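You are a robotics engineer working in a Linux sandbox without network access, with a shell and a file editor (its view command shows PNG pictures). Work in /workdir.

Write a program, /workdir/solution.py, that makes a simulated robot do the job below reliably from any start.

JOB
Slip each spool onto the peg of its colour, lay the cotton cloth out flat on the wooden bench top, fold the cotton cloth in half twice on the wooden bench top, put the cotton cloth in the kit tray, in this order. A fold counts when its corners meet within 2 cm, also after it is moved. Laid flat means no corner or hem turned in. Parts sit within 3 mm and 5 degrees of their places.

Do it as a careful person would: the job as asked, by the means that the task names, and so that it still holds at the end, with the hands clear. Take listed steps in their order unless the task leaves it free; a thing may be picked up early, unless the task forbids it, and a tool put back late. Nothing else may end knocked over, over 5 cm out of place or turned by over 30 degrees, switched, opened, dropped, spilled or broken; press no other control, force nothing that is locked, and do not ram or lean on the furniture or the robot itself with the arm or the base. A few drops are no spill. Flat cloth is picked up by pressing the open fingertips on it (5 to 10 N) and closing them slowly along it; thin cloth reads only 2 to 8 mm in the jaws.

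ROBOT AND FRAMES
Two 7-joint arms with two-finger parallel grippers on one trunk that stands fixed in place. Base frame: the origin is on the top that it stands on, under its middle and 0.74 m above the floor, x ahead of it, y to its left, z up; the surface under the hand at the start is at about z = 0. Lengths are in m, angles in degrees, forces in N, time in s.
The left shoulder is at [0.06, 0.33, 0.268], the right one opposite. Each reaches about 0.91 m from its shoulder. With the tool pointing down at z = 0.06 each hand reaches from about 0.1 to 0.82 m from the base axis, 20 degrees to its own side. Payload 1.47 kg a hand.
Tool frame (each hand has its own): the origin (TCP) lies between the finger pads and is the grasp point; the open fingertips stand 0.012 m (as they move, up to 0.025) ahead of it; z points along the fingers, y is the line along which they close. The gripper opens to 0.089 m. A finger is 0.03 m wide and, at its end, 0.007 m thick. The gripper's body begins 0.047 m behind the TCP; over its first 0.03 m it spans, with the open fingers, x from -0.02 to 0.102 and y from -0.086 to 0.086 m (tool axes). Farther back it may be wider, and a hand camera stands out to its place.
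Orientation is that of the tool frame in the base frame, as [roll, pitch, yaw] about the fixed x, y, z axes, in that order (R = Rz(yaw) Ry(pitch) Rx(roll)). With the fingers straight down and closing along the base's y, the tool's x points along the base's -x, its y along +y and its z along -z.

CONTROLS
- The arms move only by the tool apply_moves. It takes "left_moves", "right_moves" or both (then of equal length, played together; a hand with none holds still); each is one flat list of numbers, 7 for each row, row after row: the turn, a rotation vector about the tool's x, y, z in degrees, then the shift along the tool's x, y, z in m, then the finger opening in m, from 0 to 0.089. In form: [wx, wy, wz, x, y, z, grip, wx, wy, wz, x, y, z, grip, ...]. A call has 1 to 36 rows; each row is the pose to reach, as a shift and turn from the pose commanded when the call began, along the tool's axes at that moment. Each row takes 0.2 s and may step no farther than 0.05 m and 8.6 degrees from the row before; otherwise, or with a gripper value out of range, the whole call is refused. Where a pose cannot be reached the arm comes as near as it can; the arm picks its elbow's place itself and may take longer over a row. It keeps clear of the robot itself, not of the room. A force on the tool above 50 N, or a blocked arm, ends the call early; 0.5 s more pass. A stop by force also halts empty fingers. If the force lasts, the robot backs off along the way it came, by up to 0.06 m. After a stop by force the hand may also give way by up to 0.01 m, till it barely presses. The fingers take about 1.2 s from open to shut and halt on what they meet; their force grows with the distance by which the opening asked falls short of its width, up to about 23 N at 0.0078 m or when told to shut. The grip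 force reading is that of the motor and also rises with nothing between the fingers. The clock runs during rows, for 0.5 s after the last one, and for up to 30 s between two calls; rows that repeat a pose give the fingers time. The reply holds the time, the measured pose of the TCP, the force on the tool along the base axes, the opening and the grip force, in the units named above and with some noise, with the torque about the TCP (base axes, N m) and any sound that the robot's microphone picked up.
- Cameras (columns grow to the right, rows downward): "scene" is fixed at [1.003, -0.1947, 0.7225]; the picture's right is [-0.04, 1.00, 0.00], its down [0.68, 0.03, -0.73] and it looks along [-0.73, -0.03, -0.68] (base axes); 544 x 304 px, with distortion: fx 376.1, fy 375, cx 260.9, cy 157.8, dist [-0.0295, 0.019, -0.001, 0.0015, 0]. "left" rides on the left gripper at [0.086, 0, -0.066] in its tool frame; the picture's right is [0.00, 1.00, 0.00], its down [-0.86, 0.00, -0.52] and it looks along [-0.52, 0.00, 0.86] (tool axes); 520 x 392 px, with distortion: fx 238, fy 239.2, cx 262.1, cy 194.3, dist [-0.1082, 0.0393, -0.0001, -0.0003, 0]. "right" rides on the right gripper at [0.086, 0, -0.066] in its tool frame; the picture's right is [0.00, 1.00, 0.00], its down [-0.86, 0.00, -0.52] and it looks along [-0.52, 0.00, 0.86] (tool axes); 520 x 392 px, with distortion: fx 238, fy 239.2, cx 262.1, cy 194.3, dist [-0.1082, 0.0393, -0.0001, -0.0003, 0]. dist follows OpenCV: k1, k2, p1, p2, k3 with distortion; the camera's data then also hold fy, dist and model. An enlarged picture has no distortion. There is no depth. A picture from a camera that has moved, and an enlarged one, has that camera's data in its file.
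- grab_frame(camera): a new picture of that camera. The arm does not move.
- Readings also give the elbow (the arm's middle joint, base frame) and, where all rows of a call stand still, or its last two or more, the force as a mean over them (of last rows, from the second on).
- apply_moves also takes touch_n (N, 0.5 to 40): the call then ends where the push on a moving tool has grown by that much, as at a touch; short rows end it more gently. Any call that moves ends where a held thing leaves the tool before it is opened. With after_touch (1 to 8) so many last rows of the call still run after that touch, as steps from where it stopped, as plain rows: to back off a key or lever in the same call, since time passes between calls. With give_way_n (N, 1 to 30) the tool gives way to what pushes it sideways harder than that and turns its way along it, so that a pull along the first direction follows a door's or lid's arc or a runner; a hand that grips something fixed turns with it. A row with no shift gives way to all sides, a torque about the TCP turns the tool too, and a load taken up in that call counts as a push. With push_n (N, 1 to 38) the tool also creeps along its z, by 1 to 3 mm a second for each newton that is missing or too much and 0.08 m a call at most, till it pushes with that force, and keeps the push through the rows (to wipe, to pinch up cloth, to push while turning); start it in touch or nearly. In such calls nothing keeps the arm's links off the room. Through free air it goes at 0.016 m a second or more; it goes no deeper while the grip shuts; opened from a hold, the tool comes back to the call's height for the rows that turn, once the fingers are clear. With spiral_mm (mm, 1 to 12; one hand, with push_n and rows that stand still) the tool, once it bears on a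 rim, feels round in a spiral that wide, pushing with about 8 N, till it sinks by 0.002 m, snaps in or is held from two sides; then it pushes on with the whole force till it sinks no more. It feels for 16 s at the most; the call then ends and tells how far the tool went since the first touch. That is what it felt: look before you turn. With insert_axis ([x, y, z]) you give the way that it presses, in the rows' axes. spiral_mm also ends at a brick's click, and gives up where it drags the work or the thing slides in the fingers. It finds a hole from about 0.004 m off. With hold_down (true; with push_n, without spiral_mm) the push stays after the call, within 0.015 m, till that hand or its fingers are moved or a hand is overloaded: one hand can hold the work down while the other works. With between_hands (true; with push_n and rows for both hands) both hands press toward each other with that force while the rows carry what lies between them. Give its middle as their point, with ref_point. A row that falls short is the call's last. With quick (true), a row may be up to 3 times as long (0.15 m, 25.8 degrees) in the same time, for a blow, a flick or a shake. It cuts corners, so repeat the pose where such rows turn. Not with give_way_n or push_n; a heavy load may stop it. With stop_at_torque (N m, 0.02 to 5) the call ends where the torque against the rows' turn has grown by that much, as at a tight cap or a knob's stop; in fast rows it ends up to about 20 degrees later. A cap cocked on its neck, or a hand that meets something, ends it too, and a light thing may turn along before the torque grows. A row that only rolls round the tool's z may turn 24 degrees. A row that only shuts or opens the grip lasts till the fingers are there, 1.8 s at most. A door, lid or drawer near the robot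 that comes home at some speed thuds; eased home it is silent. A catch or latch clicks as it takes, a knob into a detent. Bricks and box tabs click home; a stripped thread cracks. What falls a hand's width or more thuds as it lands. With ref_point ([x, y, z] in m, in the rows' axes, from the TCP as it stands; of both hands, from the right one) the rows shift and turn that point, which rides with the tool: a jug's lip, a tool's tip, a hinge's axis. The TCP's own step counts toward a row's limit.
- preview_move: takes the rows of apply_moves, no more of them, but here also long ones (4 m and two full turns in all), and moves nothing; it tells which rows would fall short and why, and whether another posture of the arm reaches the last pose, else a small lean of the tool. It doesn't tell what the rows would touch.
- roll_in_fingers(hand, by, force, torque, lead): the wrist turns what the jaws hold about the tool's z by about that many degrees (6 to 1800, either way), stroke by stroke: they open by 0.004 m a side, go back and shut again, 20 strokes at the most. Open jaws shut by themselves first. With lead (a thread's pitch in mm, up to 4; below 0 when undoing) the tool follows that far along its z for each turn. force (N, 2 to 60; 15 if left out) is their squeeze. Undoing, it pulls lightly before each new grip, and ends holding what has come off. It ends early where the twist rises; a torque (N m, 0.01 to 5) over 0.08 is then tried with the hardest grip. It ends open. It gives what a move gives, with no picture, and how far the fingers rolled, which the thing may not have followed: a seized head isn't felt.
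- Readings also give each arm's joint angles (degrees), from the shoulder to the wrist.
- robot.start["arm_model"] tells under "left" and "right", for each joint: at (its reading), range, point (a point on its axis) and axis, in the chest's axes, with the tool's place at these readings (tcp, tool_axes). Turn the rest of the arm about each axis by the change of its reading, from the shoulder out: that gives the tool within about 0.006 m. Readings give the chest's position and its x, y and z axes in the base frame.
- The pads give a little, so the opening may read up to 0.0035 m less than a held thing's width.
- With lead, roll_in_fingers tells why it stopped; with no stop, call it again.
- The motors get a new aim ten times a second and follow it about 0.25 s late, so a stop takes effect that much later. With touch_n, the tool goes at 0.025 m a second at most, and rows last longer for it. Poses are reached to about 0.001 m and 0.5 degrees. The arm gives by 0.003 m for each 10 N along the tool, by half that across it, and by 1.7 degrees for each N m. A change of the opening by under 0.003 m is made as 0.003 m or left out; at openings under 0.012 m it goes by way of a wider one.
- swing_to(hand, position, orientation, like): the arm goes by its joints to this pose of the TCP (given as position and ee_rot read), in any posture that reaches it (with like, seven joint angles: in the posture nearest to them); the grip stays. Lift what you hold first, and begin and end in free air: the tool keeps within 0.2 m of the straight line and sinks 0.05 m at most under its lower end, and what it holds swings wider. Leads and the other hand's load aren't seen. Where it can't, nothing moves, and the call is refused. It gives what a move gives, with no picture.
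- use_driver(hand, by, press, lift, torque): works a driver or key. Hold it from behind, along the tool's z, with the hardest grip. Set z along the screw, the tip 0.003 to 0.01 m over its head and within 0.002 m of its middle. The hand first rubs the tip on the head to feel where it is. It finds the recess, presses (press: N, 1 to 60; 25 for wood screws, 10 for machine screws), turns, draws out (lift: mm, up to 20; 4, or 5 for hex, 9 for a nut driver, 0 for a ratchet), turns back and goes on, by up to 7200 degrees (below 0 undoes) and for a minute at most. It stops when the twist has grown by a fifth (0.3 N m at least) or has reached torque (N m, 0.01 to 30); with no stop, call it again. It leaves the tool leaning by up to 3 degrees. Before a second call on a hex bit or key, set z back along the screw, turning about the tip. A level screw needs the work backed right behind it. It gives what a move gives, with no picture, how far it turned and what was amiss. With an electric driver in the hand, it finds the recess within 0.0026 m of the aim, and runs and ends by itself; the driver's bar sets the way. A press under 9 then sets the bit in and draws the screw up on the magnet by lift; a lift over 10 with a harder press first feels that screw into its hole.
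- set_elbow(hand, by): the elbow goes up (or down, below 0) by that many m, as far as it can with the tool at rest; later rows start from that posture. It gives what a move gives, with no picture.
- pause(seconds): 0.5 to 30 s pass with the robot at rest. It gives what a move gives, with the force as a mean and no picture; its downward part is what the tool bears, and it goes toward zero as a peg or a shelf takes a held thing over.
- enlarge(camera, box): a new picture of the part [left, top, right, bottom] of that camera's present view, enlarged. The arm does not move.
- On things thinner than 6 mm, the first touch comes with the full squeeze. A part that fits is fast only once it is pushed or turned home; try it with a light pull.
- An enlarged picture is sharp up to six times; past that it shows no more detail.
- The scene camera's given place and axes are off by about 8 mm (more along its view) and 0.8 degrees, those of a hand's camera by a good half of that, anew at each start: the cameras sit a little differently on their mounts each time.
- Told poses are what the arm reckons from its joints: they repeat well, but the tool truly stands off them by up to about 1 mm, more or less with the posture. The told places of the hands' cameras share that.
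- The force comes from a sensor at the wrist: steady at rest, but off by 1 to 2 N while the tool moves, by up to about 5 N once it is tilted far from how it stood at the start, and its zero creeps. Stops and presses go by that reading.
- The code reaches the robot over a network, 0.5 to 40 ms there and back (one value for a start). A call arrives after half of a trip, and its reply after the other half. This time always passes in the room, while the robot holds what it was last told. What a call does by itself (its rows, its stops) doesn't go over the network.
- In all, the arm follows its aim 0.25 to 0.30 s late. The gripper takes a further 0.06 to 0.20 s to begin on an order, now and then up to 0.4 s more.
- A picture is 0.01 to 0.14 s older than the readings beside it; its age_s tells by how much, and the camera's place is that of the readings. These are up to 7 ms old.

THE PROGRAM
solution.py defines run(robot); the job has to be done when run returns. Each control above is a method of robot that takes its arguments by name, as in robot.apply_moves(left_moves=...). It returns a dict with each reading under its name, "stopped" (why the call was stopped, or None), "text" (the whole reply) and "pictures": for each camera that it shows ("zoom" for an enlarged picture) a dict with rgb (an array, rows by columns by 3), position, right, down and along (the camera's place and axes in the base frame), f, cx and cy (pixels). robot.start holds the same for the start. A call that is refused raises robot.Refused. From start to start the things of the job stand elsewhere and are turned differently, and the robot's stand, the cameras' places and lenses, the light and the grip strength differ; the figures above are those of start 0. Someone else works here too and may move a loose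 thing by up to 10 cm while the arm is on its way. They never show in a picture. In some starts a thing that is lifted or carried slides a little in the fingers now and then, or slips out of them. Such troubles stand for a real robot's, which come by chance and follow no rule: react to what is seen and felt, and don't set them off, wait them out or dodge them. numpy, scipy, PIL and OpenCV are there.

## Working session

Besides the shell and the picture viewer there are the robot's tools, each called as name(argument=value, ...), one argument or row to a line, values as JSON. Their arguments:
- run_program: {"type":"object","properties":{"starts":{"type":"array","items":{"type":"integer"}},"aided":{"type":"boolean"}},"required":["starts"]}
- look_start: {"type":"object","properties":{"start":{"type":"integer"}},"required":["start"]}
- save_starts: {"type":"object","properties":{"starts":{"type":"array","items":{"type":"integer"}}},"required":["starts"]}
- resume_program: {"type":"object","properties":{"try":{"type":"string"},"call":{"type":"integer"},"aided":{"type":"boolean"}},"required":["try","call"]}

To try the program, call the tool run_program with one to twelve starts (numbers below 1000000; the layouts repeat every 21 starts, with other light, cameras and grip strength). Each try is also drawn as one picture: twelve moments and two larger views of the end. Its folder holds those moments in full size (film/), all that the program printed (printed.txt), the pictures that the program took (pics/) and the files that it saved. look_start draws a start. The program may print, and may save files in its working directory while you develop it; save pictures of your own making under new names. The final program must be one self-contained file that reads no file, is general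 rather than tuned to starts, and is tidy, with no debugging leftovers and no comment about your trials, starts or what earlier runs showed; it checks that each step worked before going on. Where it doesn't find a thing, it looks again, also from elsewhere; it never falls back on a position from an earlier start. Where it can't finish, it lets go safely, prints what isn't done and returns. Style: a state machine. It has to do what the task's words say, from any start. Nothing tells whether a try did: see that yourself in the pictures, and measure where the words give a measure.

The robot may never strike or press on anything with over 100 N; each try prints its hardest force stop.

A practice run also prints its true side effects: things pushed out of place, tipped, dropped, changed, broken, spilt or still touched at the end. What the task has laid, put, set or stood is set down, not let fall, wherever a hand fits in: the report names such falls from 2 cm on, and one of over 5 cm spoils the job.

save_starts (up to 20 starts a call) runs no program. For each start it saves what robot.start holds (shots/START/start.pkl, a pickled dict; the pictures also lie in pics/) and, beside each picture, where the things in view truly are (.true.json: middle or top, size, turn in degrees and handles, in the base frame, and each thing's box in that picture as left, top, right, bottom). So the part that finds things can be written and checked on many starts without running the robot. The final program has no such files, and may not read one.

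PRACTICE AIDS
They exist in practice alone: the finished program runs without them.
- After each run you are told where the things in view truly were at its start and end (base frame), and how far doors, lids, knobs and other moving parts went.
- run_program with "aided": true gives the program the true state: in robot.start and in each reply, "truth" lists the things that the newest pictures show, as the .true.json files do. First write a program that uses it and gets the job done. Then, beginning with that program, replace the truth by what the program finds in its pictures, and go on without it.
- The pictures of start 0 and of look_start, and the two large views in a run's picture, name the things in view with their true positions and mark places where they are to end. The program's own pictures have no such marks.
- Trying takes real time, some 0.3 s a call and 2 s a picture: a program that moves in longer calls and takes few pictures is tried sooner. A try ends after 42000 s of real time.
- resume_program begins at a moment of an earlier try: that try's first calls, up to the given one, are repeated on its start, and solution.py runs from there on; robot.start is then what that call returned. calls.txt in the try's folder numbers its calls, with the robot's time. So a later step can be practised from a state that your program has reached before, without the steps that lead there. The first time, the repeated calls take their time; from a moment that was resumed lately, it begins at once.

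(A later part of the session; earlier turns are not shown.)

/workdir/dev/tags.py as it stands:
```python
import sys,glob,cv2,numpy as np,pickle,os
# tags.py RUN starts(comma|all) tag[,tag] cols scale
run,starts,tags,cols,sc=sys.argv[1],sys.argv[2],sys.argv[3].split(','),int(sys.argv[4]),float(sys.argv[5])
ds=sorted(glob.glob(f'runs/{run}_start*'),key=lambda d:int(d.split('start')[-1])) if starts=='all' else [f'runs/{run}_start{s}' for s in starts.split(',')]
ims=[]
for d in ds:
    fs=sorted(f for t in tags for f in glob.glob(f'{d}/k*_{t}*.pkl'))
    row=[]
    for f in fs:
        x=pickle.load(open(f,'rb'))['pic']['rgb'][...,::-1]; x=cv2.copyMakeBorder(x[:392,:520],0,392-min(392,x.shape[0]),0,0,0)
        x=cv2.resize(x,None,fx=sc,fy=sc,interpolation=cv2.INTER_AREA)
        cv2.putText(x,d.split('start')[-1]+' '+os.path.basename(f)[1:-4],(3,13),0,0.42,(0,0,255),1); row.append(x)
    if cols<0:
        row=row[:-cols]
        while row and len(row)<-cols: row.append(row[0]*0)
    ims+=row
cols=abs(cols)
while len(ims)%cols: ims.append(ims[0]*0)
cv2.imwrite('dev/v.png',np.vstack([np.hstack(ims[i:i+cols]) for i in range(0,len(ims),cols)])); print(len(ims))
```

```bash
cd /workdir; cat runs/029_start29/log.txt | cut -c1-260 | tail -90
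```

```text
  [3] t=238.4 l swing p=[0.3689, 0.0987, 0.1599] o=[90, 0, 0] F=[-1.1, -0.2, 0.1] w=0.0888 gf=0.1 j=[35, -11, 1, 141, 0, 50, -53]  
  [4] t=241.6 r swing p=[0.3692, -0.2205, 0.1598] o=[-90, 0, 0] F=[-0.4, -0.2, 0.0] w=0.0888 gf=0.1 j=[20, -23, -1, 151, 0, 52, -71]  
  [5] t=242.5 l p=[0.3697, 0.0996, 0.099] o=[90, 0, 0] F=[-0.2, 0.1, 0.1] w=0.0455 gf=0.1 j=[35, -3, 2, 144, 0, 39, -54]  
  [5] t=242.5 r p=[0.3699, -0.2207, 0.099] o=[-90, 0, 0] F=[-0.3, 0.0, 0.1] w=0.0451 gf=0.1 j=[20, -14, -1, 156, 0, 39, -70]  
  [6] t=243.7 l p=[0.3694, 0.0995, 0.0312] o=[90, 0, 0] F=[-0.2, -0.1, -0.1] w=0.0455 gf=0.0 j=[35, 7, 2, 147, -1, 26, -52]  
  [6] t=243.7 r p=[0.3697, -0.2209, 0.0315] o=[-90, 0, 0] F=[0.0, -0.2, -0.2] w=0.0451 gf=0.0 j=[20, -1, -1, 158, 0, 23, -70]  
  [7] t=250.3 l p=[0.3708, 0.0985, 0.0261] o=[90, 0, 0] F=[-0.6, 0.6, 7.8] w=0.0019 gf=27.7 j=[34, 8, 2, 147, -1, 24, -52] push_n=7 
  [7] t=250.3 r p=[0.3713, -0.22, 0.026] o=[-90, 0, 0] F=[-2.5, 0.4, 10.2] w=0.0022 gf=4.1 j=[20, 0, -1, 158, 0, 21, -71] push_n=7 
  [8] t=251.3 l p=[0.3694, 0.0992, 0.037] o=[90, 0, 0] F=[-0.4, 0.1, 0.0] w=0.0019 gf=27.9 j=[34, 6, 2, 147, -1, 27, -53]  
  [8] t=251.3 r p=[0.3696, -0.2209, 0.0376] o=[-90, 0, 0] F=[-0.4, -0.1, -0.3] w=0.0022 gf=4.1 j=[20, -3, -1, 158, 0, 24, -71]  
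PINCH ({'left': ([370, 99], 90, [0.0, 0.0]), 'right': ([370, -220], 270, [-0.0, -0.0])}, [(0.0019, 27.9), (0.0022, 4.1)])
  [9] t=255.0 l p=[0.4646, 0.1039, 0.2086] o=[110, 0, 0] F=[-0.4, 0.0, -0.1] w=0.0019 gf=28.2 j=[28, 0, 1, 120, 0, 60, -41]  
  [9] t=255.0 r p=[0.5735, -0.1939, 0.2084] o=[-70, 0, 0] F=[-0.7, 0.0, -0.4] w=0.0022 gf=3.3 j=[19, 13, -5, 104, 1, 63, -96]  
  [10] t=259.9 l p=[0.2437, 0.0218, 0.0286] o=[110, 0, 0] F=[-0.1, 0.2, 0.4] w=0.0019 gf=27.8 j=[41, 4, 17, 152, -3, 24, -9]  
  [10] t=259.9 r p=[0.3524, -0.2752, 0.029] o=[-70, 0, 0] F=[-0.2, -0.2, -0.2] w=0.0022 gf=4.4 j=[17, -6, -6, 164, -1, 22, -99]  
  [11] t=262.0 l p=[0.2104, 0.0092, 0.1202] o=[110, 0, 0] F=[0.0, -0.1, 0.2] w=0.02 gf=0.0 j=[45, -13, 20, 150, 7, 43, -10]  
  [11] t=262.0 r p=[0.3523, -0.2747, 0.0288] o=[-70, 0, 0] F=[-0.3, -0.2, 0.0] w=0.0022 gf=3.9 j=[17, -6, -6, 164, -1, 22, -99]  
  [12] t=264.4 r p=[0.3515, -0.2745, 0.1004] o=[-70, 0, 0] F=[0.0, -0.2, -0.1] w=0.0248 gf=0.1 j=[16, -22, -6, 162, -3, 40, -97]  
TRUE ridge call 13 [[384, 98, 1], [508, -236, 1], [512, -243, 1], [390, 90, 1]] open 0.52 top 0.006 spread [10, 364]
TRUE ridge call 14 [[384, 98, 1], [508, -236, 1], [512, -243, 1], [390, 90, 1]] open 0.52 top 0.006 spread [10, 364]
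  [15] t=265.7 l p=[0.2106, 0.0093, 0.1602] o=[110, 0, 0] F=[-0.2, 0.2, 0.1] w=0.02 gf=0.1 j=[48, -18, 17, 146, 7, 51, -11]  
  [16] t=266.7 r p=[0.3517, -0.2741, 0.1608] o=[-70, -2, 0] F=[-0.2, 0.1, -0.4] w=0.0248 gf=0.0 j=[16, -28, -5, 155, -3, 56, -97]  
  [17] t=268.7 r swing p=[0.465, -0.3084, 0.1599] o=[-172, -35, 42] F=[0.7, -0.1, 0.5] w=0.0248 gf=0.0 j=[-15, 26, 0, 101, 29, 99, -31]  
  [18] t=272.4 l swing p=[0.3506, -0.2717, 0.1602] o=[-40, 5, -14] F=[0.0, 0.0, 0.1] w=0.02 gf=0.1 j=[61, 32, 4, 90, 0, 44, -156]  
  [19] t=273.3 l p=[0.3514, -0.2707, 0.0993] o=[-40, 5, -14] F=[0.2, 0.2, 0.4] w=0.04 gf=0.0 j=[60, 36, 4, 92, -1, 36, -156]  
  [19] t=273.3 r p=[0.4652, -0.3076, 0.0866] o=[-172, -35, 42] F=[0.3, -0.2, 0.1] w=0.0784 gf=0.0 j=[-14, 34, 0, 102, 29, 92, -35]  
PLAN 15 15 30
  [20] t=274.7 l p=[0.3508, -0.2709, 0.0333] o=[-40, 6, -14] F=[0.2, 0.2, 0.2] w=0.04 gf=0.1 j=[62, 43, 3, 94, -1, 28, -156]  
  [21] t=277.5 l p=[0.3526, -0.2735, 0.0283] o=[-40, 5, -14] F=[0.6, 1.7, 5.6] w=0.0 gf=21.1 j=[61, 44, 3, 92, -1, 28, -156] push_n=6 
TRUE down call 23 [[390, 82, 1], [497, -256, 1], [500, -264, 1], [395, 73, 1]] open 0.52 top 0.006 spread [10, 363]
TRUE down call 24 [[390, 82, 1], [497, -256, 1], [500, -264, 1], [395, 73, 1]] open 0.52 top 0.006 spread [10, 363]
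  [25] t=279.6 l p=[0.356, -0.2434, 0.094] o=[-40, 19, -9] F=[-0.1, 0.4, -0.2] w=0.0 gf=21.4 j=[74, 33, -10, 101, -16, 32, -141]  
  [25] t=279.6 r p=[0.4142, -0.2835, 0.057] o=[-172, -35, 42] F=[0.7, 0.1, 0.2] w=0.0888 gf=0.0 j=[-13, 29, 1, 117, 30, 83, -38]  
TRUE lift call 27 [[390, 82, 1], [496, -256, 1], [499, -264, 1], [395, 73, 1]] open 0.52 top 0.006 spread [10, 363]
TRUE lift call 28 [[390, 82, 1], [496, -256, 1], [499, -264, 1], [395, 73, 1]] open 0.52 top 0.006 spread [10, 363]
  [29] t=281.8 r p=[0.3778, -0.2173, 0.0494] o=[-172, -34, 42] F=[0.8, -0.2, 0.0] w=0.0888 gf=0.0 j=[-9, 24, 5, 128, 36, 75, -36]  
TRUE enter call 31 [[390, 82, 1], [477, -260, 1], [477, -269, 1], [395, 73, 1]] open 0.47 top 0.036 spread [10, 362]
TRUE enter call 32 [[390, 82, 1], [477, -260, 1], [477, -269, 1], [395, 73, 1]] open 0.47 top 0.036 spread [10, 362]
  [33] t=283.4 l p=[0.3517, -0.2553, 0.0825] o=[-40, 19, -9] F=[0.0, 0.2, -0.2] w=0.0 gf=21.0 j=[75, 36, -10, 98, -16, 32, -140]  
  [33] t=283.4 r p=[0.4081, -0.2163, 0.0484] o=[-160, -17, 47] F=[0.2, -0.4, 0.0] w=0.0888 gf=0.0 j=[-13, 18, 7, 135, 48, 63, -62]  
TRUE plough1 call 35 [[385, 85, 1], [501, -242, 1], [505, -250, 1], [391, 77, 1]] open 0.47 top 0.037 spread [10, 356]
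TRUE plough1 call 36 [[385, 85, 1], [501, -242, 1], [505, -250, 1], [391, 77, 1]] open 0.47 top 0.037 spread [10, 356]
  [37] t=286.5 l p=[0.3455, -0.2698, 0.0558] o=[-40, 19, -9] F=[-0.2, 0.2, -0.4] w=0.0 gf=21.7 j=[75, 41, -10, 95, -16, 31, -138]  
  [37] t=286.5 r p=[0.4845, -0.2315, 0.0338] o=[-160, -17, 47] F=[0.2, -0.2, -0.2] w=0.03 gf=0.1 j=[-13, 31, 6, 117, 44, 67, -58]  
TRUE plough2 call 39 [[366, 93, 1], [553, -203, 1], [560, -208, 1], [373, 86, 1]] open 0.48 top 0.034 spread [10, 358]
TRUE plough2 call 40 [[366, 93, 1], [553, -203, 1], [560, -208, 1], [373, 86, 1]] open 0.48 top 0.034 spread [10, 358]
  [41] t=292.7 r p=[0.4847, -0.2314, 0.0339] o=[-160, -17, 47] F=[0.3, -0.3, -0.3] w=0.0022 gf=7.0 j=[-13, 31, 6, 117, 44, 67, -58]  
TRUE close call 43 [[365, 93, 1], [550, -204, 1], [563, -205, 2], [372, 86, 1]] open 0.48 top 0.034 spread [13, 358]
TRUE close call 44 [[365, 93, 1], [550, -204, 1], [563, -205, 2], [372, 86, 1]] open 0.48 top 0.034 spread [13, 358]
  [45] t=296.1 l p=[0.2953, -0.123, 0.1517] o=[33, 17, -2] F=[-0.8, 0.0, -0.5] w=0.0 gf=21.1 j=[90, 9, -24, 124, -17, 41, -68]  
  [45] t=296.1 r p=[0.4297, -0.0827, 0.1511] o=[-160, -3, 10] F=[-0.3, -0.1, -0.1] w=0.0022 gf=6.5 j=[11, 0, 19, 131, 14, 48, 1]  
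TRUE over1 call 47 [[365, 93, 1], [490, -207, 1], [518, -83, 120], [372, 86, 1]] open 0.38 top 0.141 spread [174, 325]
TRUE over1 call 48 [[365, 93, 1], [490, -207, 1], [517, -85, 120], [372, 86, 1]] open 0.38 top 0.141 spread [173, 325]
  [49] t=299.9 l p=[0.2434, 0.0216, 0.0339] o=[105, 14, 5] F=[-0.5, 0.1, -0.2] w=0.0 gf=21.0 j=[124, 6, -59, 152, -23, 25, 11]  
  [49] t=299.9 r p=[0.3734, 0.0736, 0.0314] o=[-160, 11, -29] F=[-0.6, -0.3, -0.1] w=0.0022 gf=7.3 j=[46, 40, 19, 96, -36, 72, 62]  
TRUE over2 call 51 [[364, 94, 1], [490, -113, 36], [463, 94, 21], [370, 88, 1]] open 0.34 top 0.036 spread [95, 245]
TRUE over2 call 52 [[364, 94, 1], [490, -113, 36], [464, 94, 21], [370, 88, 1]] open 0.34 top 0.036 spread [96, 245]
  [53] t=302.8 l p=[0.2103, 0.0092, 0.11] o=[105, 14, 5] F=[-0.6, 0.2, -0.5] w=0.02 gf=0.1 j=[127, -17, -55, 148, -38, 50, 26]  
  [53] t=302.8 r p=[0.3609, 0.1067, 0.1099] o=[-160, 3, -9] F=[-0.7, -0.2, -0.2] w=0.0181 gf=0.2 j=[35, 26, 27, 105, -22, 60, 52]  
  [54] t=303.9 r p=[0.3612, 0.1063, 0.1597] o=[-160, 3, -9] F=[-0.7, -0.4, -0.2] w=0.0181 gf=0.0 j=[34, 22, 28, 102, -19, 67, 50]  
  [55] t=304.9 l p=[0.21, 0.0093, 0.1608] o=[105, 14, 5] F=[-0.5, 0.1, -0.5] w=0.02 gf=0.0 j=[125, -25, -49, 144, -39, 62, 26]  
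  [56] t=306.6 r swing p=[0.5194, -0.3311, 0.2801] o=[-180, 0, 0] F=[0.1, 0.0, -0.4] w=0.0181 gf=0.0 j=[-4, -4, 4, 112, 0, 71, -1]  
  [57] t=309.9 l swing p=[0.4786, 0.3672, 0.2699] o=[-175, 0, 0] F=[-0.3, 0.0, 0.1] w=0.02 gf=0.0 j=[-4, -11, -1, 122, 0, 69, 0]  
  [58] t=311.8 r swing p=[0.3051, -0.031, 0.2885] o=[-160, 10, 4] F=[-0.3, 0.1, -0.3] w=0.0181 gf=0.2 j=[55, -25, -1, 134, -8, 63, 37]  
  [59] t=313.1 l p=[0.4786, 0.3668, 0.2699] o=[-175, 0, 0] F=[-0.4, 0.0, 0.2] w=0.0888 gf=0.1 j=[-4, -11, -1, 122, 0, 69, 0]  
  [59] t=313.1 r p=[0.305, -0.0314, 0.2896] o=[-160, 10, 4] F=[-0.5, -0.2, -0.2] w=0.0888 gf=0.1 j=[55, -25, -1, 134, -7, 62, 36]  
TRUE done call 60 [[364, 94, 1], [493, -112, 37], [458, 107, 3], [370, 89, 2]] open 0.36 top 0.037 spread [90, 246]
```

View /workdir/runs/029_start29/film.png

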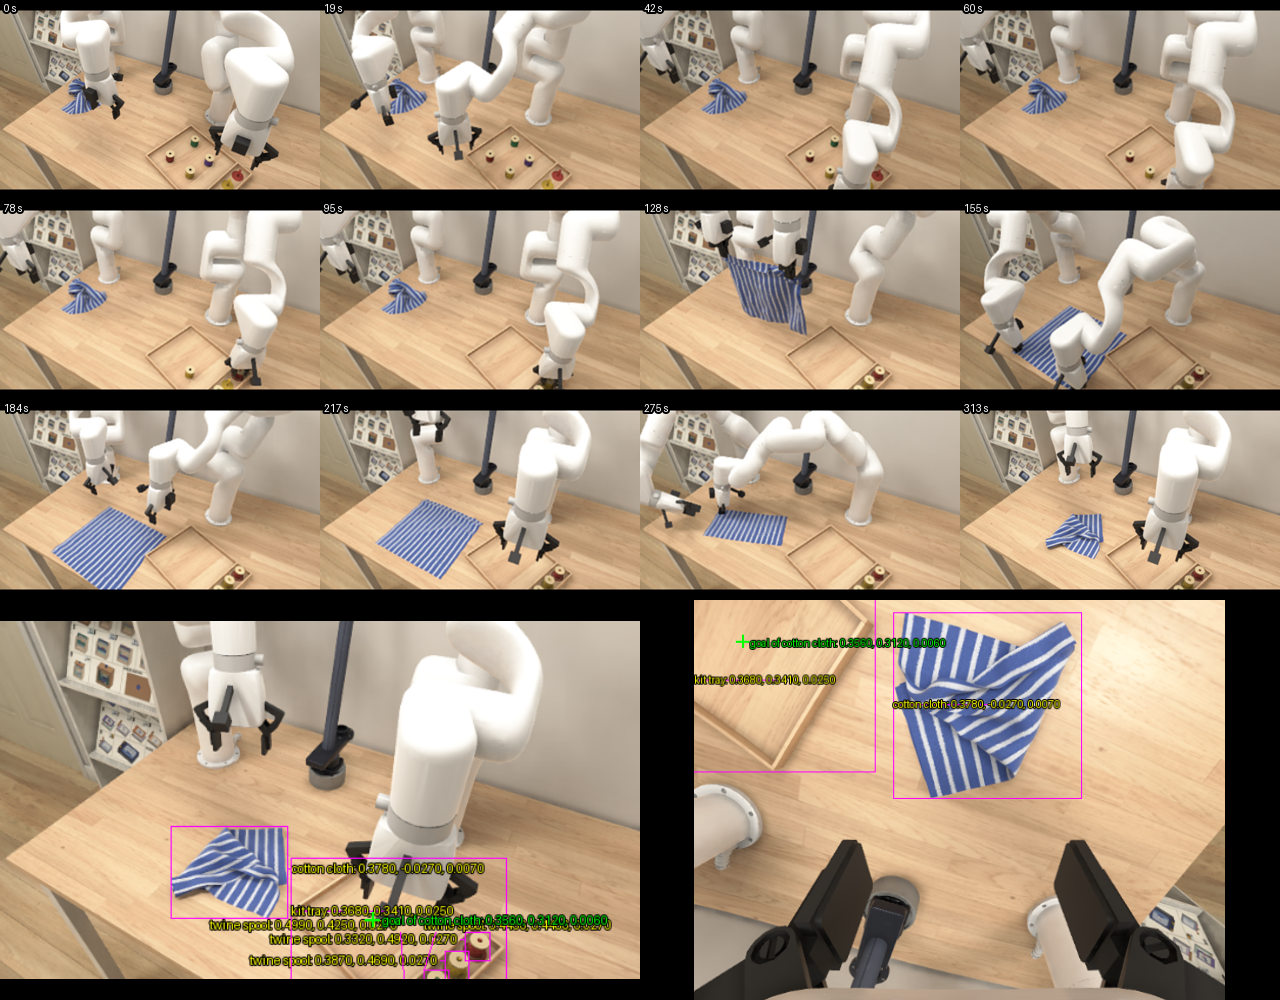

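```bash
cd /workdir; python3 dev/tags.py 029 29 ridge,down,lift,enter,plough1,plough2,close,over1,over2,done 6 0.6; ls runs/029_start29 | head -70
```

```text
30
calls.txt
film
film.png
k001__left.pkl
k002__right.pkl
k013_ridge_right.pkl
k014_ridge_scene.pkl
k022_down_left.pkl
k023_down_right.pkl
k024_down_scene.pkl
k026_lift_left.pkl
k027_lift_right.pkl
k028_lift_scene.pkl
k030_enter_left.pkl
k031_enter_right.pkl
k032_enter_scene.pkl
k034_plough1_left.pkl
k035_plough1_right.pkl
k036_plough1_scene.pkl
k038_plough2_left.pkl
k039_plough2_right.pkl
k040_plough2_scene.pkl
k042_close_left.pkl
k043_close_right.pkl
k044_close_scene.pkl
k046_over1_left.pkl
k047_over1_right.pkl
k048_over1_scene.pkl
k050_over2_left.pkl
k051_over2_right.pkl
k052_over2_scene.pkl
k060_done_right.pkl
log.txt
pics
printed.txt
solution.py
```

View /workdir/dev/v.png

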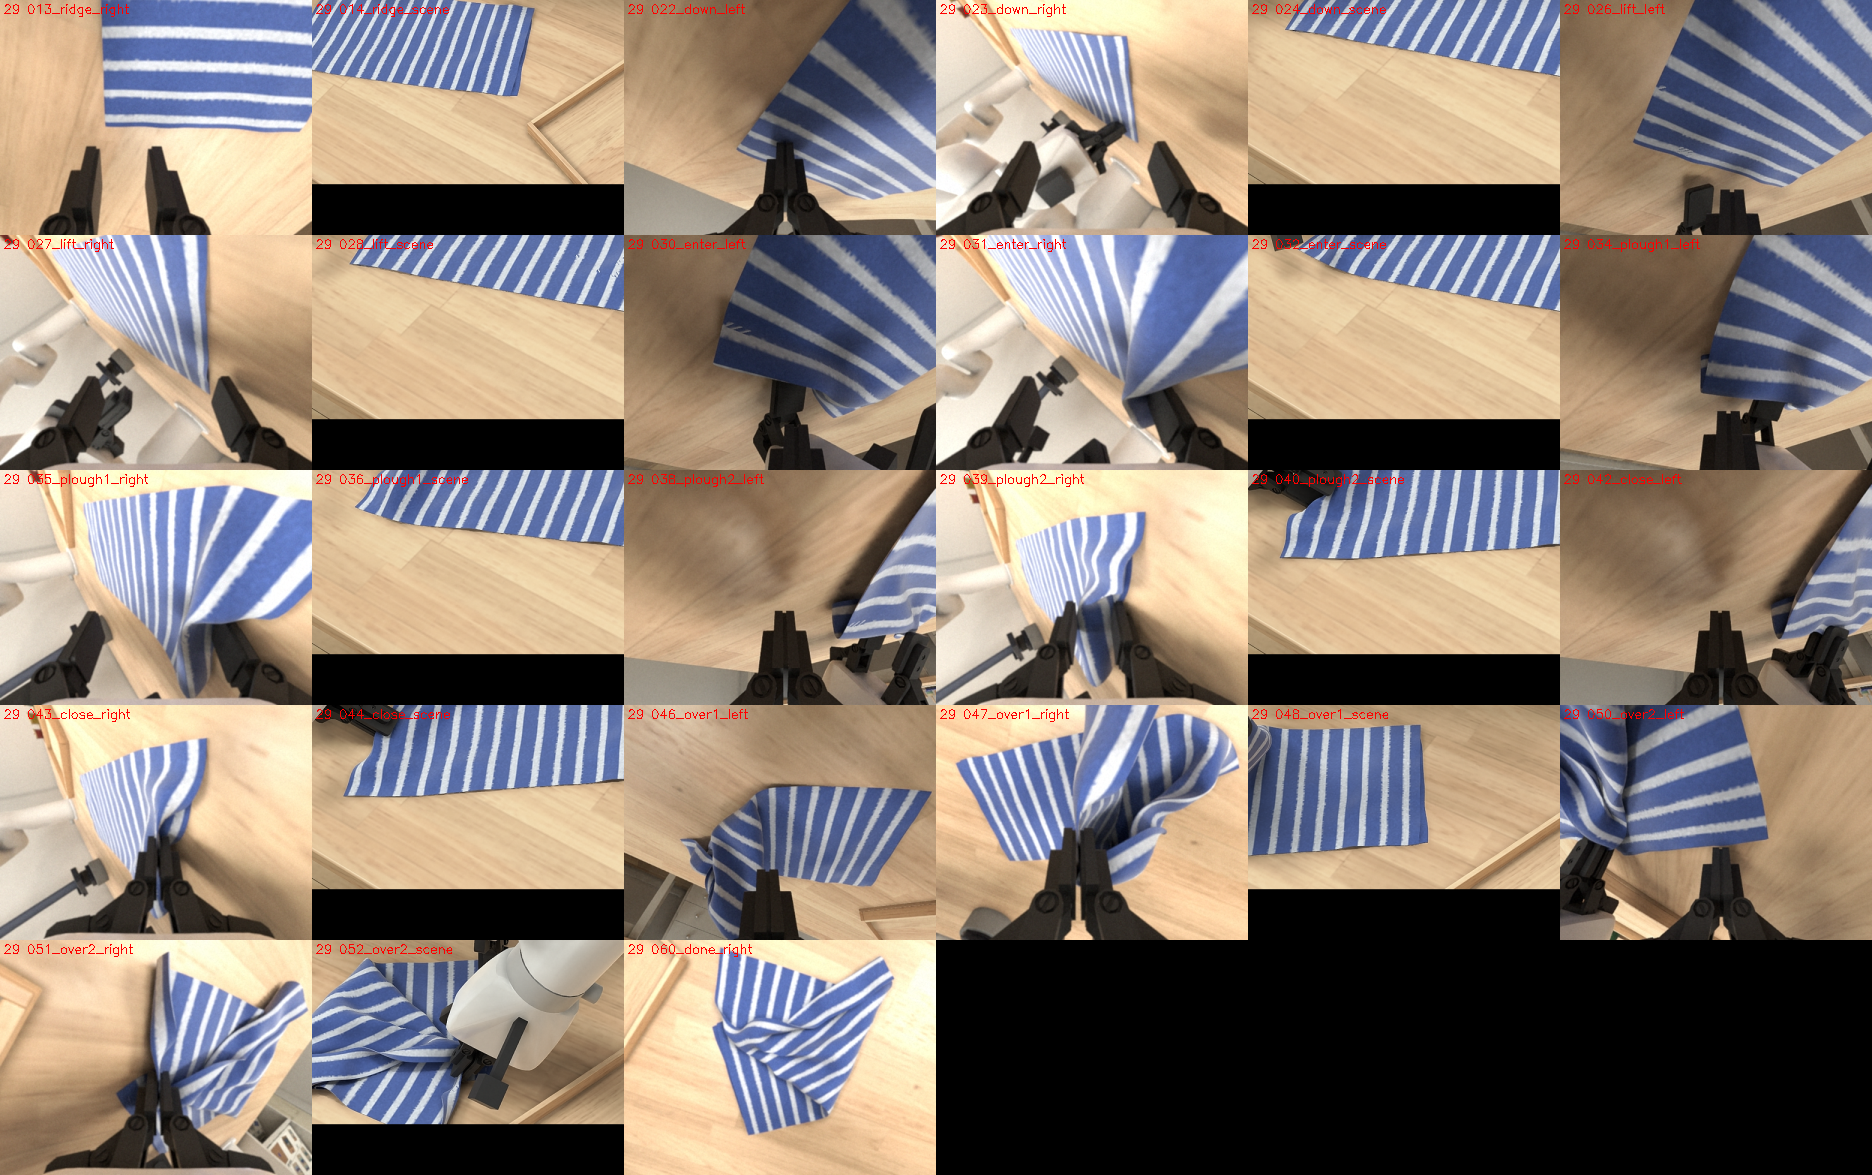

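```bash
cd /workdir; wc -l src/*.py; cat src/a_arms.py
```

```text
  423 src/a_arms.py
  218 src/b_sight.py
  110 src/c_kit.py
  140 src/d_outline.py
  130 src/e_bench.py
   96 src/f_spools.py
  251 src/g_cloth.py
  220 src/h_folds.py
  109 src/i_job.py
 1697 total
"""Spools onto their pegs; cloth laid flat, folded twice and put in the kit tray."""
import collections
import contextlib
import copy
import itertools

import cv2
import numpy as np
from scipy import ndimage, optimize, spatial
from scipy.spatial.transform import Rotation

HANDS = ('left', 'right')
SIDE = {'left': 1, 'right': -1}
OTHER = {'left': 'right', 'right': 'left'}
OPEN = 0.089
DOWN = np.diag([-1.0, 1.0, -1.0])


# ---------------------------------------------------------------- small geometry

def unit(v):
    v = np.asarray(v, float)
    return v / max(np.linalg.norm(v), 1e-12)


def perp(v):
    return np.array([-v[1], v[0]])


def bearing(v):
    return float(np.degrees(np.arctan2(v[1], v[0])))


def towards(angle):
    return np.array([np.cos(np.radians(angle)), np.sin(np.radians(angle))])


def wrap(angle):
    return (angle + 180.0) % 360.0 - 180.0


def dist(a, b):
    return float(np.linalg.norm(np.asarray(a) - np.asarray(b)))


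def turn_between(a, b):
    return float(np.degrees(np.arccos(np.clip((np.trace(a.T @ b) - 1) / 2, -1, 1))))


def tool_axes(yaw, lean_x=0.0, lean_y=0.0):
    """Fingers down, the hand camera looking towards `yaw`; then the fingers lean towards x and y."""
    lean, turn = Rotation.from_rotvec([[lean_y, -lean_x, 0], [0, 0, yaw]], degrees=True).as_matrix()
    return lean @ turn @ DOWN


def finger_reach(grip):
    """How far the fingertips stand ahead of the TCP at this opening."""
    return 0.0245 - 0.0125 * np.clip((grip - 0.035) / 0.054, 0, 1) ** 1.6


def fingertips(pose):
    """From the TCP to the middle between the fingertips, at the height of their lowest edge."""
    rot = tool_axes(*pose[3:6])
    return finger_reach(pose[6]) * rot[:, 2] - [0, 0, 0.012 * abs(rot[2, 0]) + (pose[6] / 2 + 0.006) * abs(rot[2, 1])]


class Trouble(Exception):
    """A step did not go as planned; the state machine looks again and decides anew."""


# ---------------------------------------------------------------- the arms

class Arm:
    """Kinematics of one arm, and its shape as a set of balls."""
    LINKS = [.065, .065, .07, .055, .055, .055, .065, .06, .05, .05, .05, .055, .05, .06]
    BODY = np.array([[0, 0, -.19, .048], [0, .04, -.165, .028], [0, .018, -.135, .04], [0, -.018, -.135, .04], [0, .022, -.09, .034],
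                     [0, -.022, -.09, .034], [-.028, 0, -.11, .034], [.093, 0, -.073, .025], [.06, 0, -.1, .022]])
    FINGERS = np.array([[i * x, j * y, z, r] for i in (1, -1) for j in (1, -1)
                        for x, y, z, r in ((.009, .003, -.006, .009), (.008, .008, -.02, .012), (.004, .014, -.038, .016), (.001, .02, -.06, .022))])
    RADII = np.r_[LINKS, BODY[:, 3], FINGERS[:, 3]]
    HAND = slice(14, None)
    LENGTH = 0.247

    def __init__(self, hand, model, chest):
        self.hand = hand
        self.at = np.array(model['at'])
        self.low, self.high = np.array(model['range']).T
        self.axis = np.array([unit(a) for a in model['axis']])
        self.point = np.array(model['point']) + chest
        self.tcp = np.array(model['tcp']) + chest
        self.tool = Rotation.from_matrix(np.array(model['tool_axes']).T).as_matrix()
        self.base = self.point[0, :2]

    def forward(self, q):
        turns = Rotation.from_rotvec(self.axis * (q - self.at)[:, None], degrees=True).as_matrix()
        rot, shift, points, axes = np.eye(3), np.zeros(3), [], []
        for turn, axis, point in zip(turns, self.axis, self.point):
            points.append(rot @ point + shift)
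            axes.append(rot @ axis)
            shift = shift + rot @ (point - turn @ point)
            rot = rot @ turn
        return np.array(points), np.array(axes), rot @ self.tcp + shift, rot @ self.tool

    def inverse(self, q, position, rot, steps=12, spare=4, free=1.0):
        """The joints that reach the pose with the least motion from q, or None. `free` is zero for joints that are to stay."""
        q = np.array(q, float)
        for _ in range(steps):
            points, axes, here, now = self.forward(q)
            error = np.r_[position - here, 0.3 * Rotation.from_matrix(rot @ now.T).as_rotvec()]
            if np.linalg.norm(error) < 5e-4:
                return q if np.all((q > self.low + spare) & (q < self.high - spare)) else None
            jac = np.vstack([np.cross(axes, position - points).T, 0.3 * axes.T]) * free
            step = np.degrees(jac.T @ np.linalg.solve(jac @ jac.T + 1e-5 * np.eye(6), error))
            q += step * min(1.0, 20 / np.abs(step).max())
        return None

    def balls(self, q, grip):
        points, axes, tcp, rot = self.forward(q)
        shoulder, upper, elbow, wrist = points[0], points[2], points[3], points[4]
        bend = wrist + axes[4] * ((elbow - wrist) @ axes[4])
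        top = tcp + rot[:, 2] * ((wrist - tcp) @ rot[:, 2])
        links = [shoulder * [1, 1, 0.2], shoulder * [1, 1, 0.6], shoulder,
                 0.67 * shoulder + 0.33 * upper, 0.33 * shoulder + 0.67 * upper, upper, elbow, bend,
                 0.75 * bend + 0.25 * wrist, 0.5 * (bend + wrist), 0.25 * bend + 0.75 * wrist, wrist, top,
                 elbow + 0.09 * SIDE[self.hand] * axes[3]]
        fingers = self.FINGERS[:, :3] + np.sign(self.FINGERS[:, :3]) * [0, grip / 2, 0] + [0, 0, finger_reach(grip)]
        hand = np.vstack([self.BODY[:, :3] * [1, SIDE[self.hand], 1], fingers])
        return np.vstack([links, tcp + hand @ rot.T])

    def azimuth(self, position):
        return bearing(position[:2] - self.base)

    def ease(self, pose, recline):
        """Leans the tool so that the arm is not stretched out, nor its upper part reclined by more than this."""
        pose = pose.copy()
        for _ in range(30):
            along = tool_axes(*pose[3:6])[:, 2]
            top = pose[:3] - self.LENGTH * along - self.point[0]
            out = unit(top[:2])
            wrist = np.array([np.linalg.norm(top[:2]), top[2]]) - 0.076 * unit([-along[2], along[:2] @ out])
            span = np.linalg.norm(wrist)
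            opening = np.arccos(np.clip((span ** 2 - 0.0347) / (0.5954 * span), -1, 1))
            back = np.degrees(np.arctan2(wrist[1], wrist[0]) + opening) - 79.8
            if span > 0.632:
                pose[4:6] += 2 * out
            elif back > recline or span < 0.146:
                pose[4:6] -= 2 * out
            else:
                break
        return pose


class Rig:
    """Moves the two arms through waypoints, after playing each path through on the arm model.

    A pose is [x, y, z, yaw, lean_x, lean_y, opening]. A waypoint is a dict of what changes:
    p (place), tip (place of the fingertips), z, by (shift), yaw, lean, grip; rows and step slow it down; ease lets the tool lean.
    """
    REAR_LIMIT = -0.175
    RACK_FRONT = 0.08
    ELBOW_SWAY = 0.14
    SWING_HEIGHT = 0.16
    POLE = np.array([[0.0, 0.0, z, r] for z, r in [(.04, .06), (.1, .06)] + [(z, .03) for z in np.arange(.15, .9, .04)]])

    def __init__(self, robot):
        self.robot = robot
        self.now = robot.start
        chest = np.array(self.now['chest position'])
        self.arm = {h: Arm(h, self.now['arm_model'][h], chest) for h in HANDS}
        self.grip = {h: min(self.width(h), OPEN) for h in HANDS}
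        self.right_edge = -0.47
        self.things = self.POLE

    def call(self, control, **arguments):
        try:
            reply = getattr(self.robot, control)(**arguments)
        except self.robot.Refused as refusal:
            raise Trouble(f'{control} was refused: {refusal}')
        if 'left_position' in reply:
            self.now = reply
        return reply

    def position(self, hand):
        return np.array(self.now[hand + '_position'], float)

    def axes(self, hand):
        return Rotation.from_euler('xyz', self.now[hand + '_ee_rot'], degrees=True).as_matrix()

    def joints(self, hand):
        return np.array(self.now[hand + '_joint angles'], float)

    def force(self, hand):
        return np.array(self.now[hand + '_force'], float)

    def width(self, hand):
        return self.now[hand + '_width']

    def squeeze(self, hand):
        return self.now[hand + '_gripper_force']

    def pose(self, hand):
        rot = self.axes(hand)
        lean = unit(rot[:2, 2]) * np.degrees(np.arccos(np.clip(-rot[2, 2], -1, 1)))
        upright = DOWN @ tool_axes(0, *lean).T @ rot @ DOWN
        return np.array([*self.position(hand), bearing(upright[:, 0]), *lean, self.grip[hand]])

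    def state(self):
        return {h: (self.pose(h), self.joints(h)) for h in HANDS}

    def _next_pose(self, hand, pose, way, recline):
        arm, goal = self.arm[hand], pose.copy()
        goal[:3] = np.add(way.get('p', way.get('tip', goal[:3])), way.get('by', 0.0))
        goal[2] = way.get('z', goal[2])
        goal[4:6] = way.get('lean', goal[4:6])
        goal[6] = way.get('grip', goal[6])
        goal[3] += wrap(way.get('yaw', goal[3]) - goal[3])
        for _ in range(2 if 'tip' in way else 1):
            if 'tip' in way:
                goal[:3] = np.array(way['tip']) - fingertips(goal)
            if way.get('ease'):
                goal = arm.ease(goal, recline)
        if 'tip' in way:
            goal[:3] = np.array(way['tip']) - fingertips(goal)
        return goal

    def pose_at(self, hand, way, recline=29):
        """The pose at a waypoint, whatever the pose before it."""
        return self._next_pose(hand, np.r_[self.pose(hand)[:4], 0, 0, self.grip[hand]], way, recline)

    def gap(self, balls):
        """How far the arms are from each other, from the pole, from the wall and rack behind them and from swaying out."""
        radii = Arm.RADII
        gaps = [(spatial.distance.cdist(balls['left'], balls['right']) - radii[:, None] - radii).min()]
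        beside = np.maximum(balls['right'][:, :2] - [self.RACK_FRONT, self.right_edge - 0.015], 0)
        gaps.append((np.linalg.norm(beside, axis=1) - radii).min())
        for own in balls.values():
            gaps.append((own[:, 0] - radii).min() - self.REAR_LIMIT)
            gaps.append(self.ELBOW_SWAY - abs((own[5, :2] - own[2, :2]) @ perp(unit(own[11, :2] - own[2, :2]))))
            gaps.append((spatial.distance.cdist(own, self.things[:, :3]) - radii[:, None] - self.things[:, 3]).min())
            gaps.append((np.linalg.norm(own[Arm.HAND, None] - own[:3], axis=2) - radii[Arm.HAND, None] - radii[:3]).min() + 0.015)
        return min(gaps)

    def plan(self, ways, state=None, margin=1.0):
        """Rows for the hands and the state after them, or None if the path cannot be followed safely.

        Paths are chosen with a full margin, so that small errors in the state do not bar them later.
        """
        ways = {h: [w] if isinstance(w, dict) else w for h, w in ways.items()}
        eased = any(way.get('ease') for own in ways.values() for way in own)
        for recline in (29, 21, 12) if eased else (29,):
            planned = self._play(ways, dict(state or self.state()), recline, margin)
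            if planned:
                return planned
        return None

    def _play(self, ways, state, recline, margin, step=0.047, turn=7.7):
        balls = {h: self.arm[h].balls(state[h][1], state[h][0][6]) for h in HANDS}
        least = min(0.0, self.gap(balls) - 0.004) - 0.006 * (1 - margin)
        rows = {h: [] for h in ways}
        for index in range(max(map(len, ways.values()))):
            legs, count = {}, 1
            for hand, own in ways.items():
                way = own[index] if index < len(own) else {}
                pose = state[hand][0]
                change = self._next_pose(hand, pose, way, recline) - pose
                swept = 10 * turn_between(*(tool_axes(*(pose + t * change)[3:6]) for t in (0.45, 0.55)))
                count = max(count, way.get('rows', 1), int(np.ceil(swept / turn)),
                            int(np.ceil(np.linalg.norm(change[:3]) / way.get('step', step))))
                legs[hand] = pose, change
            for k in range(1, count + 1):
                for hand, (pose, change) in legs.items():
                    row = pose + change * k / count
                    rows[hand].append(row)
                    if k % 2 == 0 or k == count:
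                        q = self.arm[hand].inverse(state[hand][1], row[:3], tool_axes(*row[3:6]), spare=4 * margin)
                        if q is None:
                            return None
                        state[hand] = row, q
                        balls[hand] = self.arm[hand].balls(q, row[6])
                if (k % 2 == 0 or k == count) and self.gap(balls) < least:
                    return None
        return rows, state

    def can(self, *stages, state=None):
        """The state after these stages of waypoints, or None."""
        state = state or self.state()
        for ways in stages:
            planned = self.plan(ways, state)
            if planned is None:
                return None
            state = planned[1]
        return state

    def move(self, ways, **options):
        """Follows the waypoints. Returns why the motion was stopped, or None."""
        planned = self.plan(ways) or self.plan(ways, margin=0.0)
        if planned is None:
            raise Trouble('no safe path')
        rows = planned[0]
        for first in range(0, len(next(iter(rows.values()))), 36):
            moves = {}
            for hand, own in rows.items():
                rot, here, flat = self.axes(hand), self.position(hand), []
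                for row in own[first:first + 36]:
                    flat += [*Rotation.from_matrix(rot.T @ tool_axes(*row[3:6])).as_rotvec(degrees=True),
                             *(rot.T @ (row[:3] - here)), np.clip(row[6], 0, OPEN)]
                moves[hand + '_moves'] = [round(float(x), 5) for x in flat]
            stopped = self.call('apply_moves', **moves, **options)['stopped']
            for hand in rows:
                asked = moves[hand + '_moves'][-1]
                self.grip[hand] = min(self.width(hand), OPEN) if stopped and asked > 0.01 else asked
            if stopped:
                return stopped
            if 'push_n' not in options:
                for hand, own in rows.items():
                    if dist(self.position(hand), own[first:first + 36][-1][:3]) > 0.015:
                        return 'the arm fell short'
        return None

    def go(self, ways, **options):
        stopped = self.move(ways, **options)
        if stopped:
            raise Trouble(stopped)

    def posture(self, hand, pose, flipped=False):
        """Joints for the pose with the elbow up, or None. With a flipped wrist, a tool that leans sideways is far from the joints' limits."""
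        arm, rot = self.arm[hand], tool_axes(*pose[3:6])
        wrist = pose[:3] - Arm.LENGTH * rot[:, 2]
        azimuth = arm.azimuth(wrist)
        if flipped:
            return arm.inverse([-SIDE[hand] * azimuth, 40, 0, 130, -90, -55, 10], pose[:3], rot, steps=25, free=np.arange(7) != 2)
        q = [-SIDE[hand] * azimuth, -15, 0, 125, 0, 65, SIDE[hand] * wrap(pose[3] - azimuth - 180)]
        for share in np.linspace(1, 0, 1 + int(np.linalg.norm(pose[4:6]) / 25), endpoint=False)[::-1]:
            rot = tool_axes(pose[3], *(share * pose[4:6]))
            q = None if q is None else arm.inverse(q, wrist + Arm.LENGTH * rot[:, 2], rot, steps=25, free=np.arange(7) != 2)
        return q

    def gap_in(self, state):
        return self.gap({h: self.arm[h].balls(q, pose[6]) for h, (pose, q) in state.items()})

    def stance(self, ways):
        """The state with the hands at these waypoints and the elbows up, or None if that is not safe."""
        for recline in (29, 21, 12) if any(way.get('ease') for way in ways.values()) else (29,):
            state = self.state()
            for hand, way in ways.items():
                pose = self.pose_at(hand, way, recline)
                state[hand] = pose, self.posture(hand, pose, way.get('flipped'))
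            if all(q is not None for _, q in state.values()) and self.gap_in(state) >= 0:
                return state
        return None

    def _swung(self, swings, state):
        """The state after these swings, given as (hand, pose, joints), or None if one of them is not safe."""
        state = dict(state)
        least = min(0.0, self.gap_in(state) - 0.004)
        for hand, pose, last in swings:
            first = state[hand][1]
            for share in np.linspace(0.1, 1, 10):
                state[hand] = pose, first + share * (last - first)
                if self.gap_in(state) < least:
                    return None
        return state

    def swing(self, hand, pose, q):
        orientation = Rotation.from_matrix(tool_axes(*pose[3:6])).as_euler('xyz', degrees=True)
        reply = self.call('swing_to', hand=hand, position=pose[:3].tolist(), orientation=orientation.tolist(), like=q.tolist())
        if reply['stopped']:
            raise Trouble(reply['stopped'])

    def _lifts(self, hands, z):
        """Stages that take those of the hands up that are lower than z, and the state after them."""
        stages, state = [], self.state()
        for hand in hands:
            if state[hand][0][2] < z - 0.01:
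                outward = 0.04 * towards(self.arm[hand].azimuth(state[hand][0]))
                for more in ({}, dict(lean=(0, 0)), dict(by=[*-outward, 0]), dict(by=[*outward, 0])):
                    stage = {hand: dict(z=z, ease=True, **more)}
                    after = self.can(stage, state=state)
                    if after:
                        stages, state = stages + [stage], after
                        break
        return stages, state

    def rise(self, hands, z):
        for stage in self._lifts(hands, z)[0]:
            self.go(stage)

    def reach(self, ways, *stages):
        """Takes empty hands through free air to these waypoints, elbows up, if the stages can follow. Returns whether it did."""
        goal = self.stance(ways)
        if not goal or not self.can(*stages, state=goal):
            return False
        final = {h: dict(p=goal[h][0][:3], yaw=goal[h][0][3], lean=goal[h][0][4:6], grip=goal[h][0][6], flipped=ways[h].get('flipped')) for h in ways}
        after = self.can(final)
        if not (after and all(np.abs(after[h][1] - goal[h][1]).max() < 14 for h in ways) and self.can(*stages, state=after)):
            route = self._route(final, stages)
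            if route is None:
                return False
            self.rise(final, self.SWING_HEIGHT)
            for swing in route:
                self.swing(*swing)
        final = {h: way for h, way in final.items() if dist(self.position(h), way['p']) > 0.003 or abs(self.grip[h] - way['grip']) > 0.002
                 or turn_between(self.axes(h), tool_axes(way['yaw'], *way['lean'])) > 2}
        if final:
            self.go(final)
        return True

    def _route(self, final, stages):
        """Swings that end near these waypoints, if need be by way of a roomy pose in front of the arm, or None."""
        state = self._lifts(final, self.SWING_HEIGHT)[1]
        roomy = {h: np.array([0.52, 0.33 * SIDE[h], 0.28, 180, 0, 0, self.grip[h]]) for h in final}
        for back in (0.0, 0.06, -0.06):
            near = self.stance({h: dict(way, by=[*(-back * towards(self.arm[h].azimuth(way['p']))), 0], z=max(way['p'][2], self.SWING_HEIGHT),
                                        ease=way['p'][2] < self.SWING_HEIGHT) for h, way in final.items()})
            if not near or not self.can(final, *stages, state=near):
                continue
            moving = [h for h in final if np.abs(state[h][1] - near[h][1]).max() > 3]
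            for count, order in itertools.product(range(len(moving) + 1), itertools.permutations(moving)):
                for detour in itertools.permutations(moving, count):
                    route = [(h, roomy[h], self.posture(h, roomy[h])) for h in detour] + [(h, *near[h]) for h in order]
                    if self._swung(route, state):
                        return route
        return None
```

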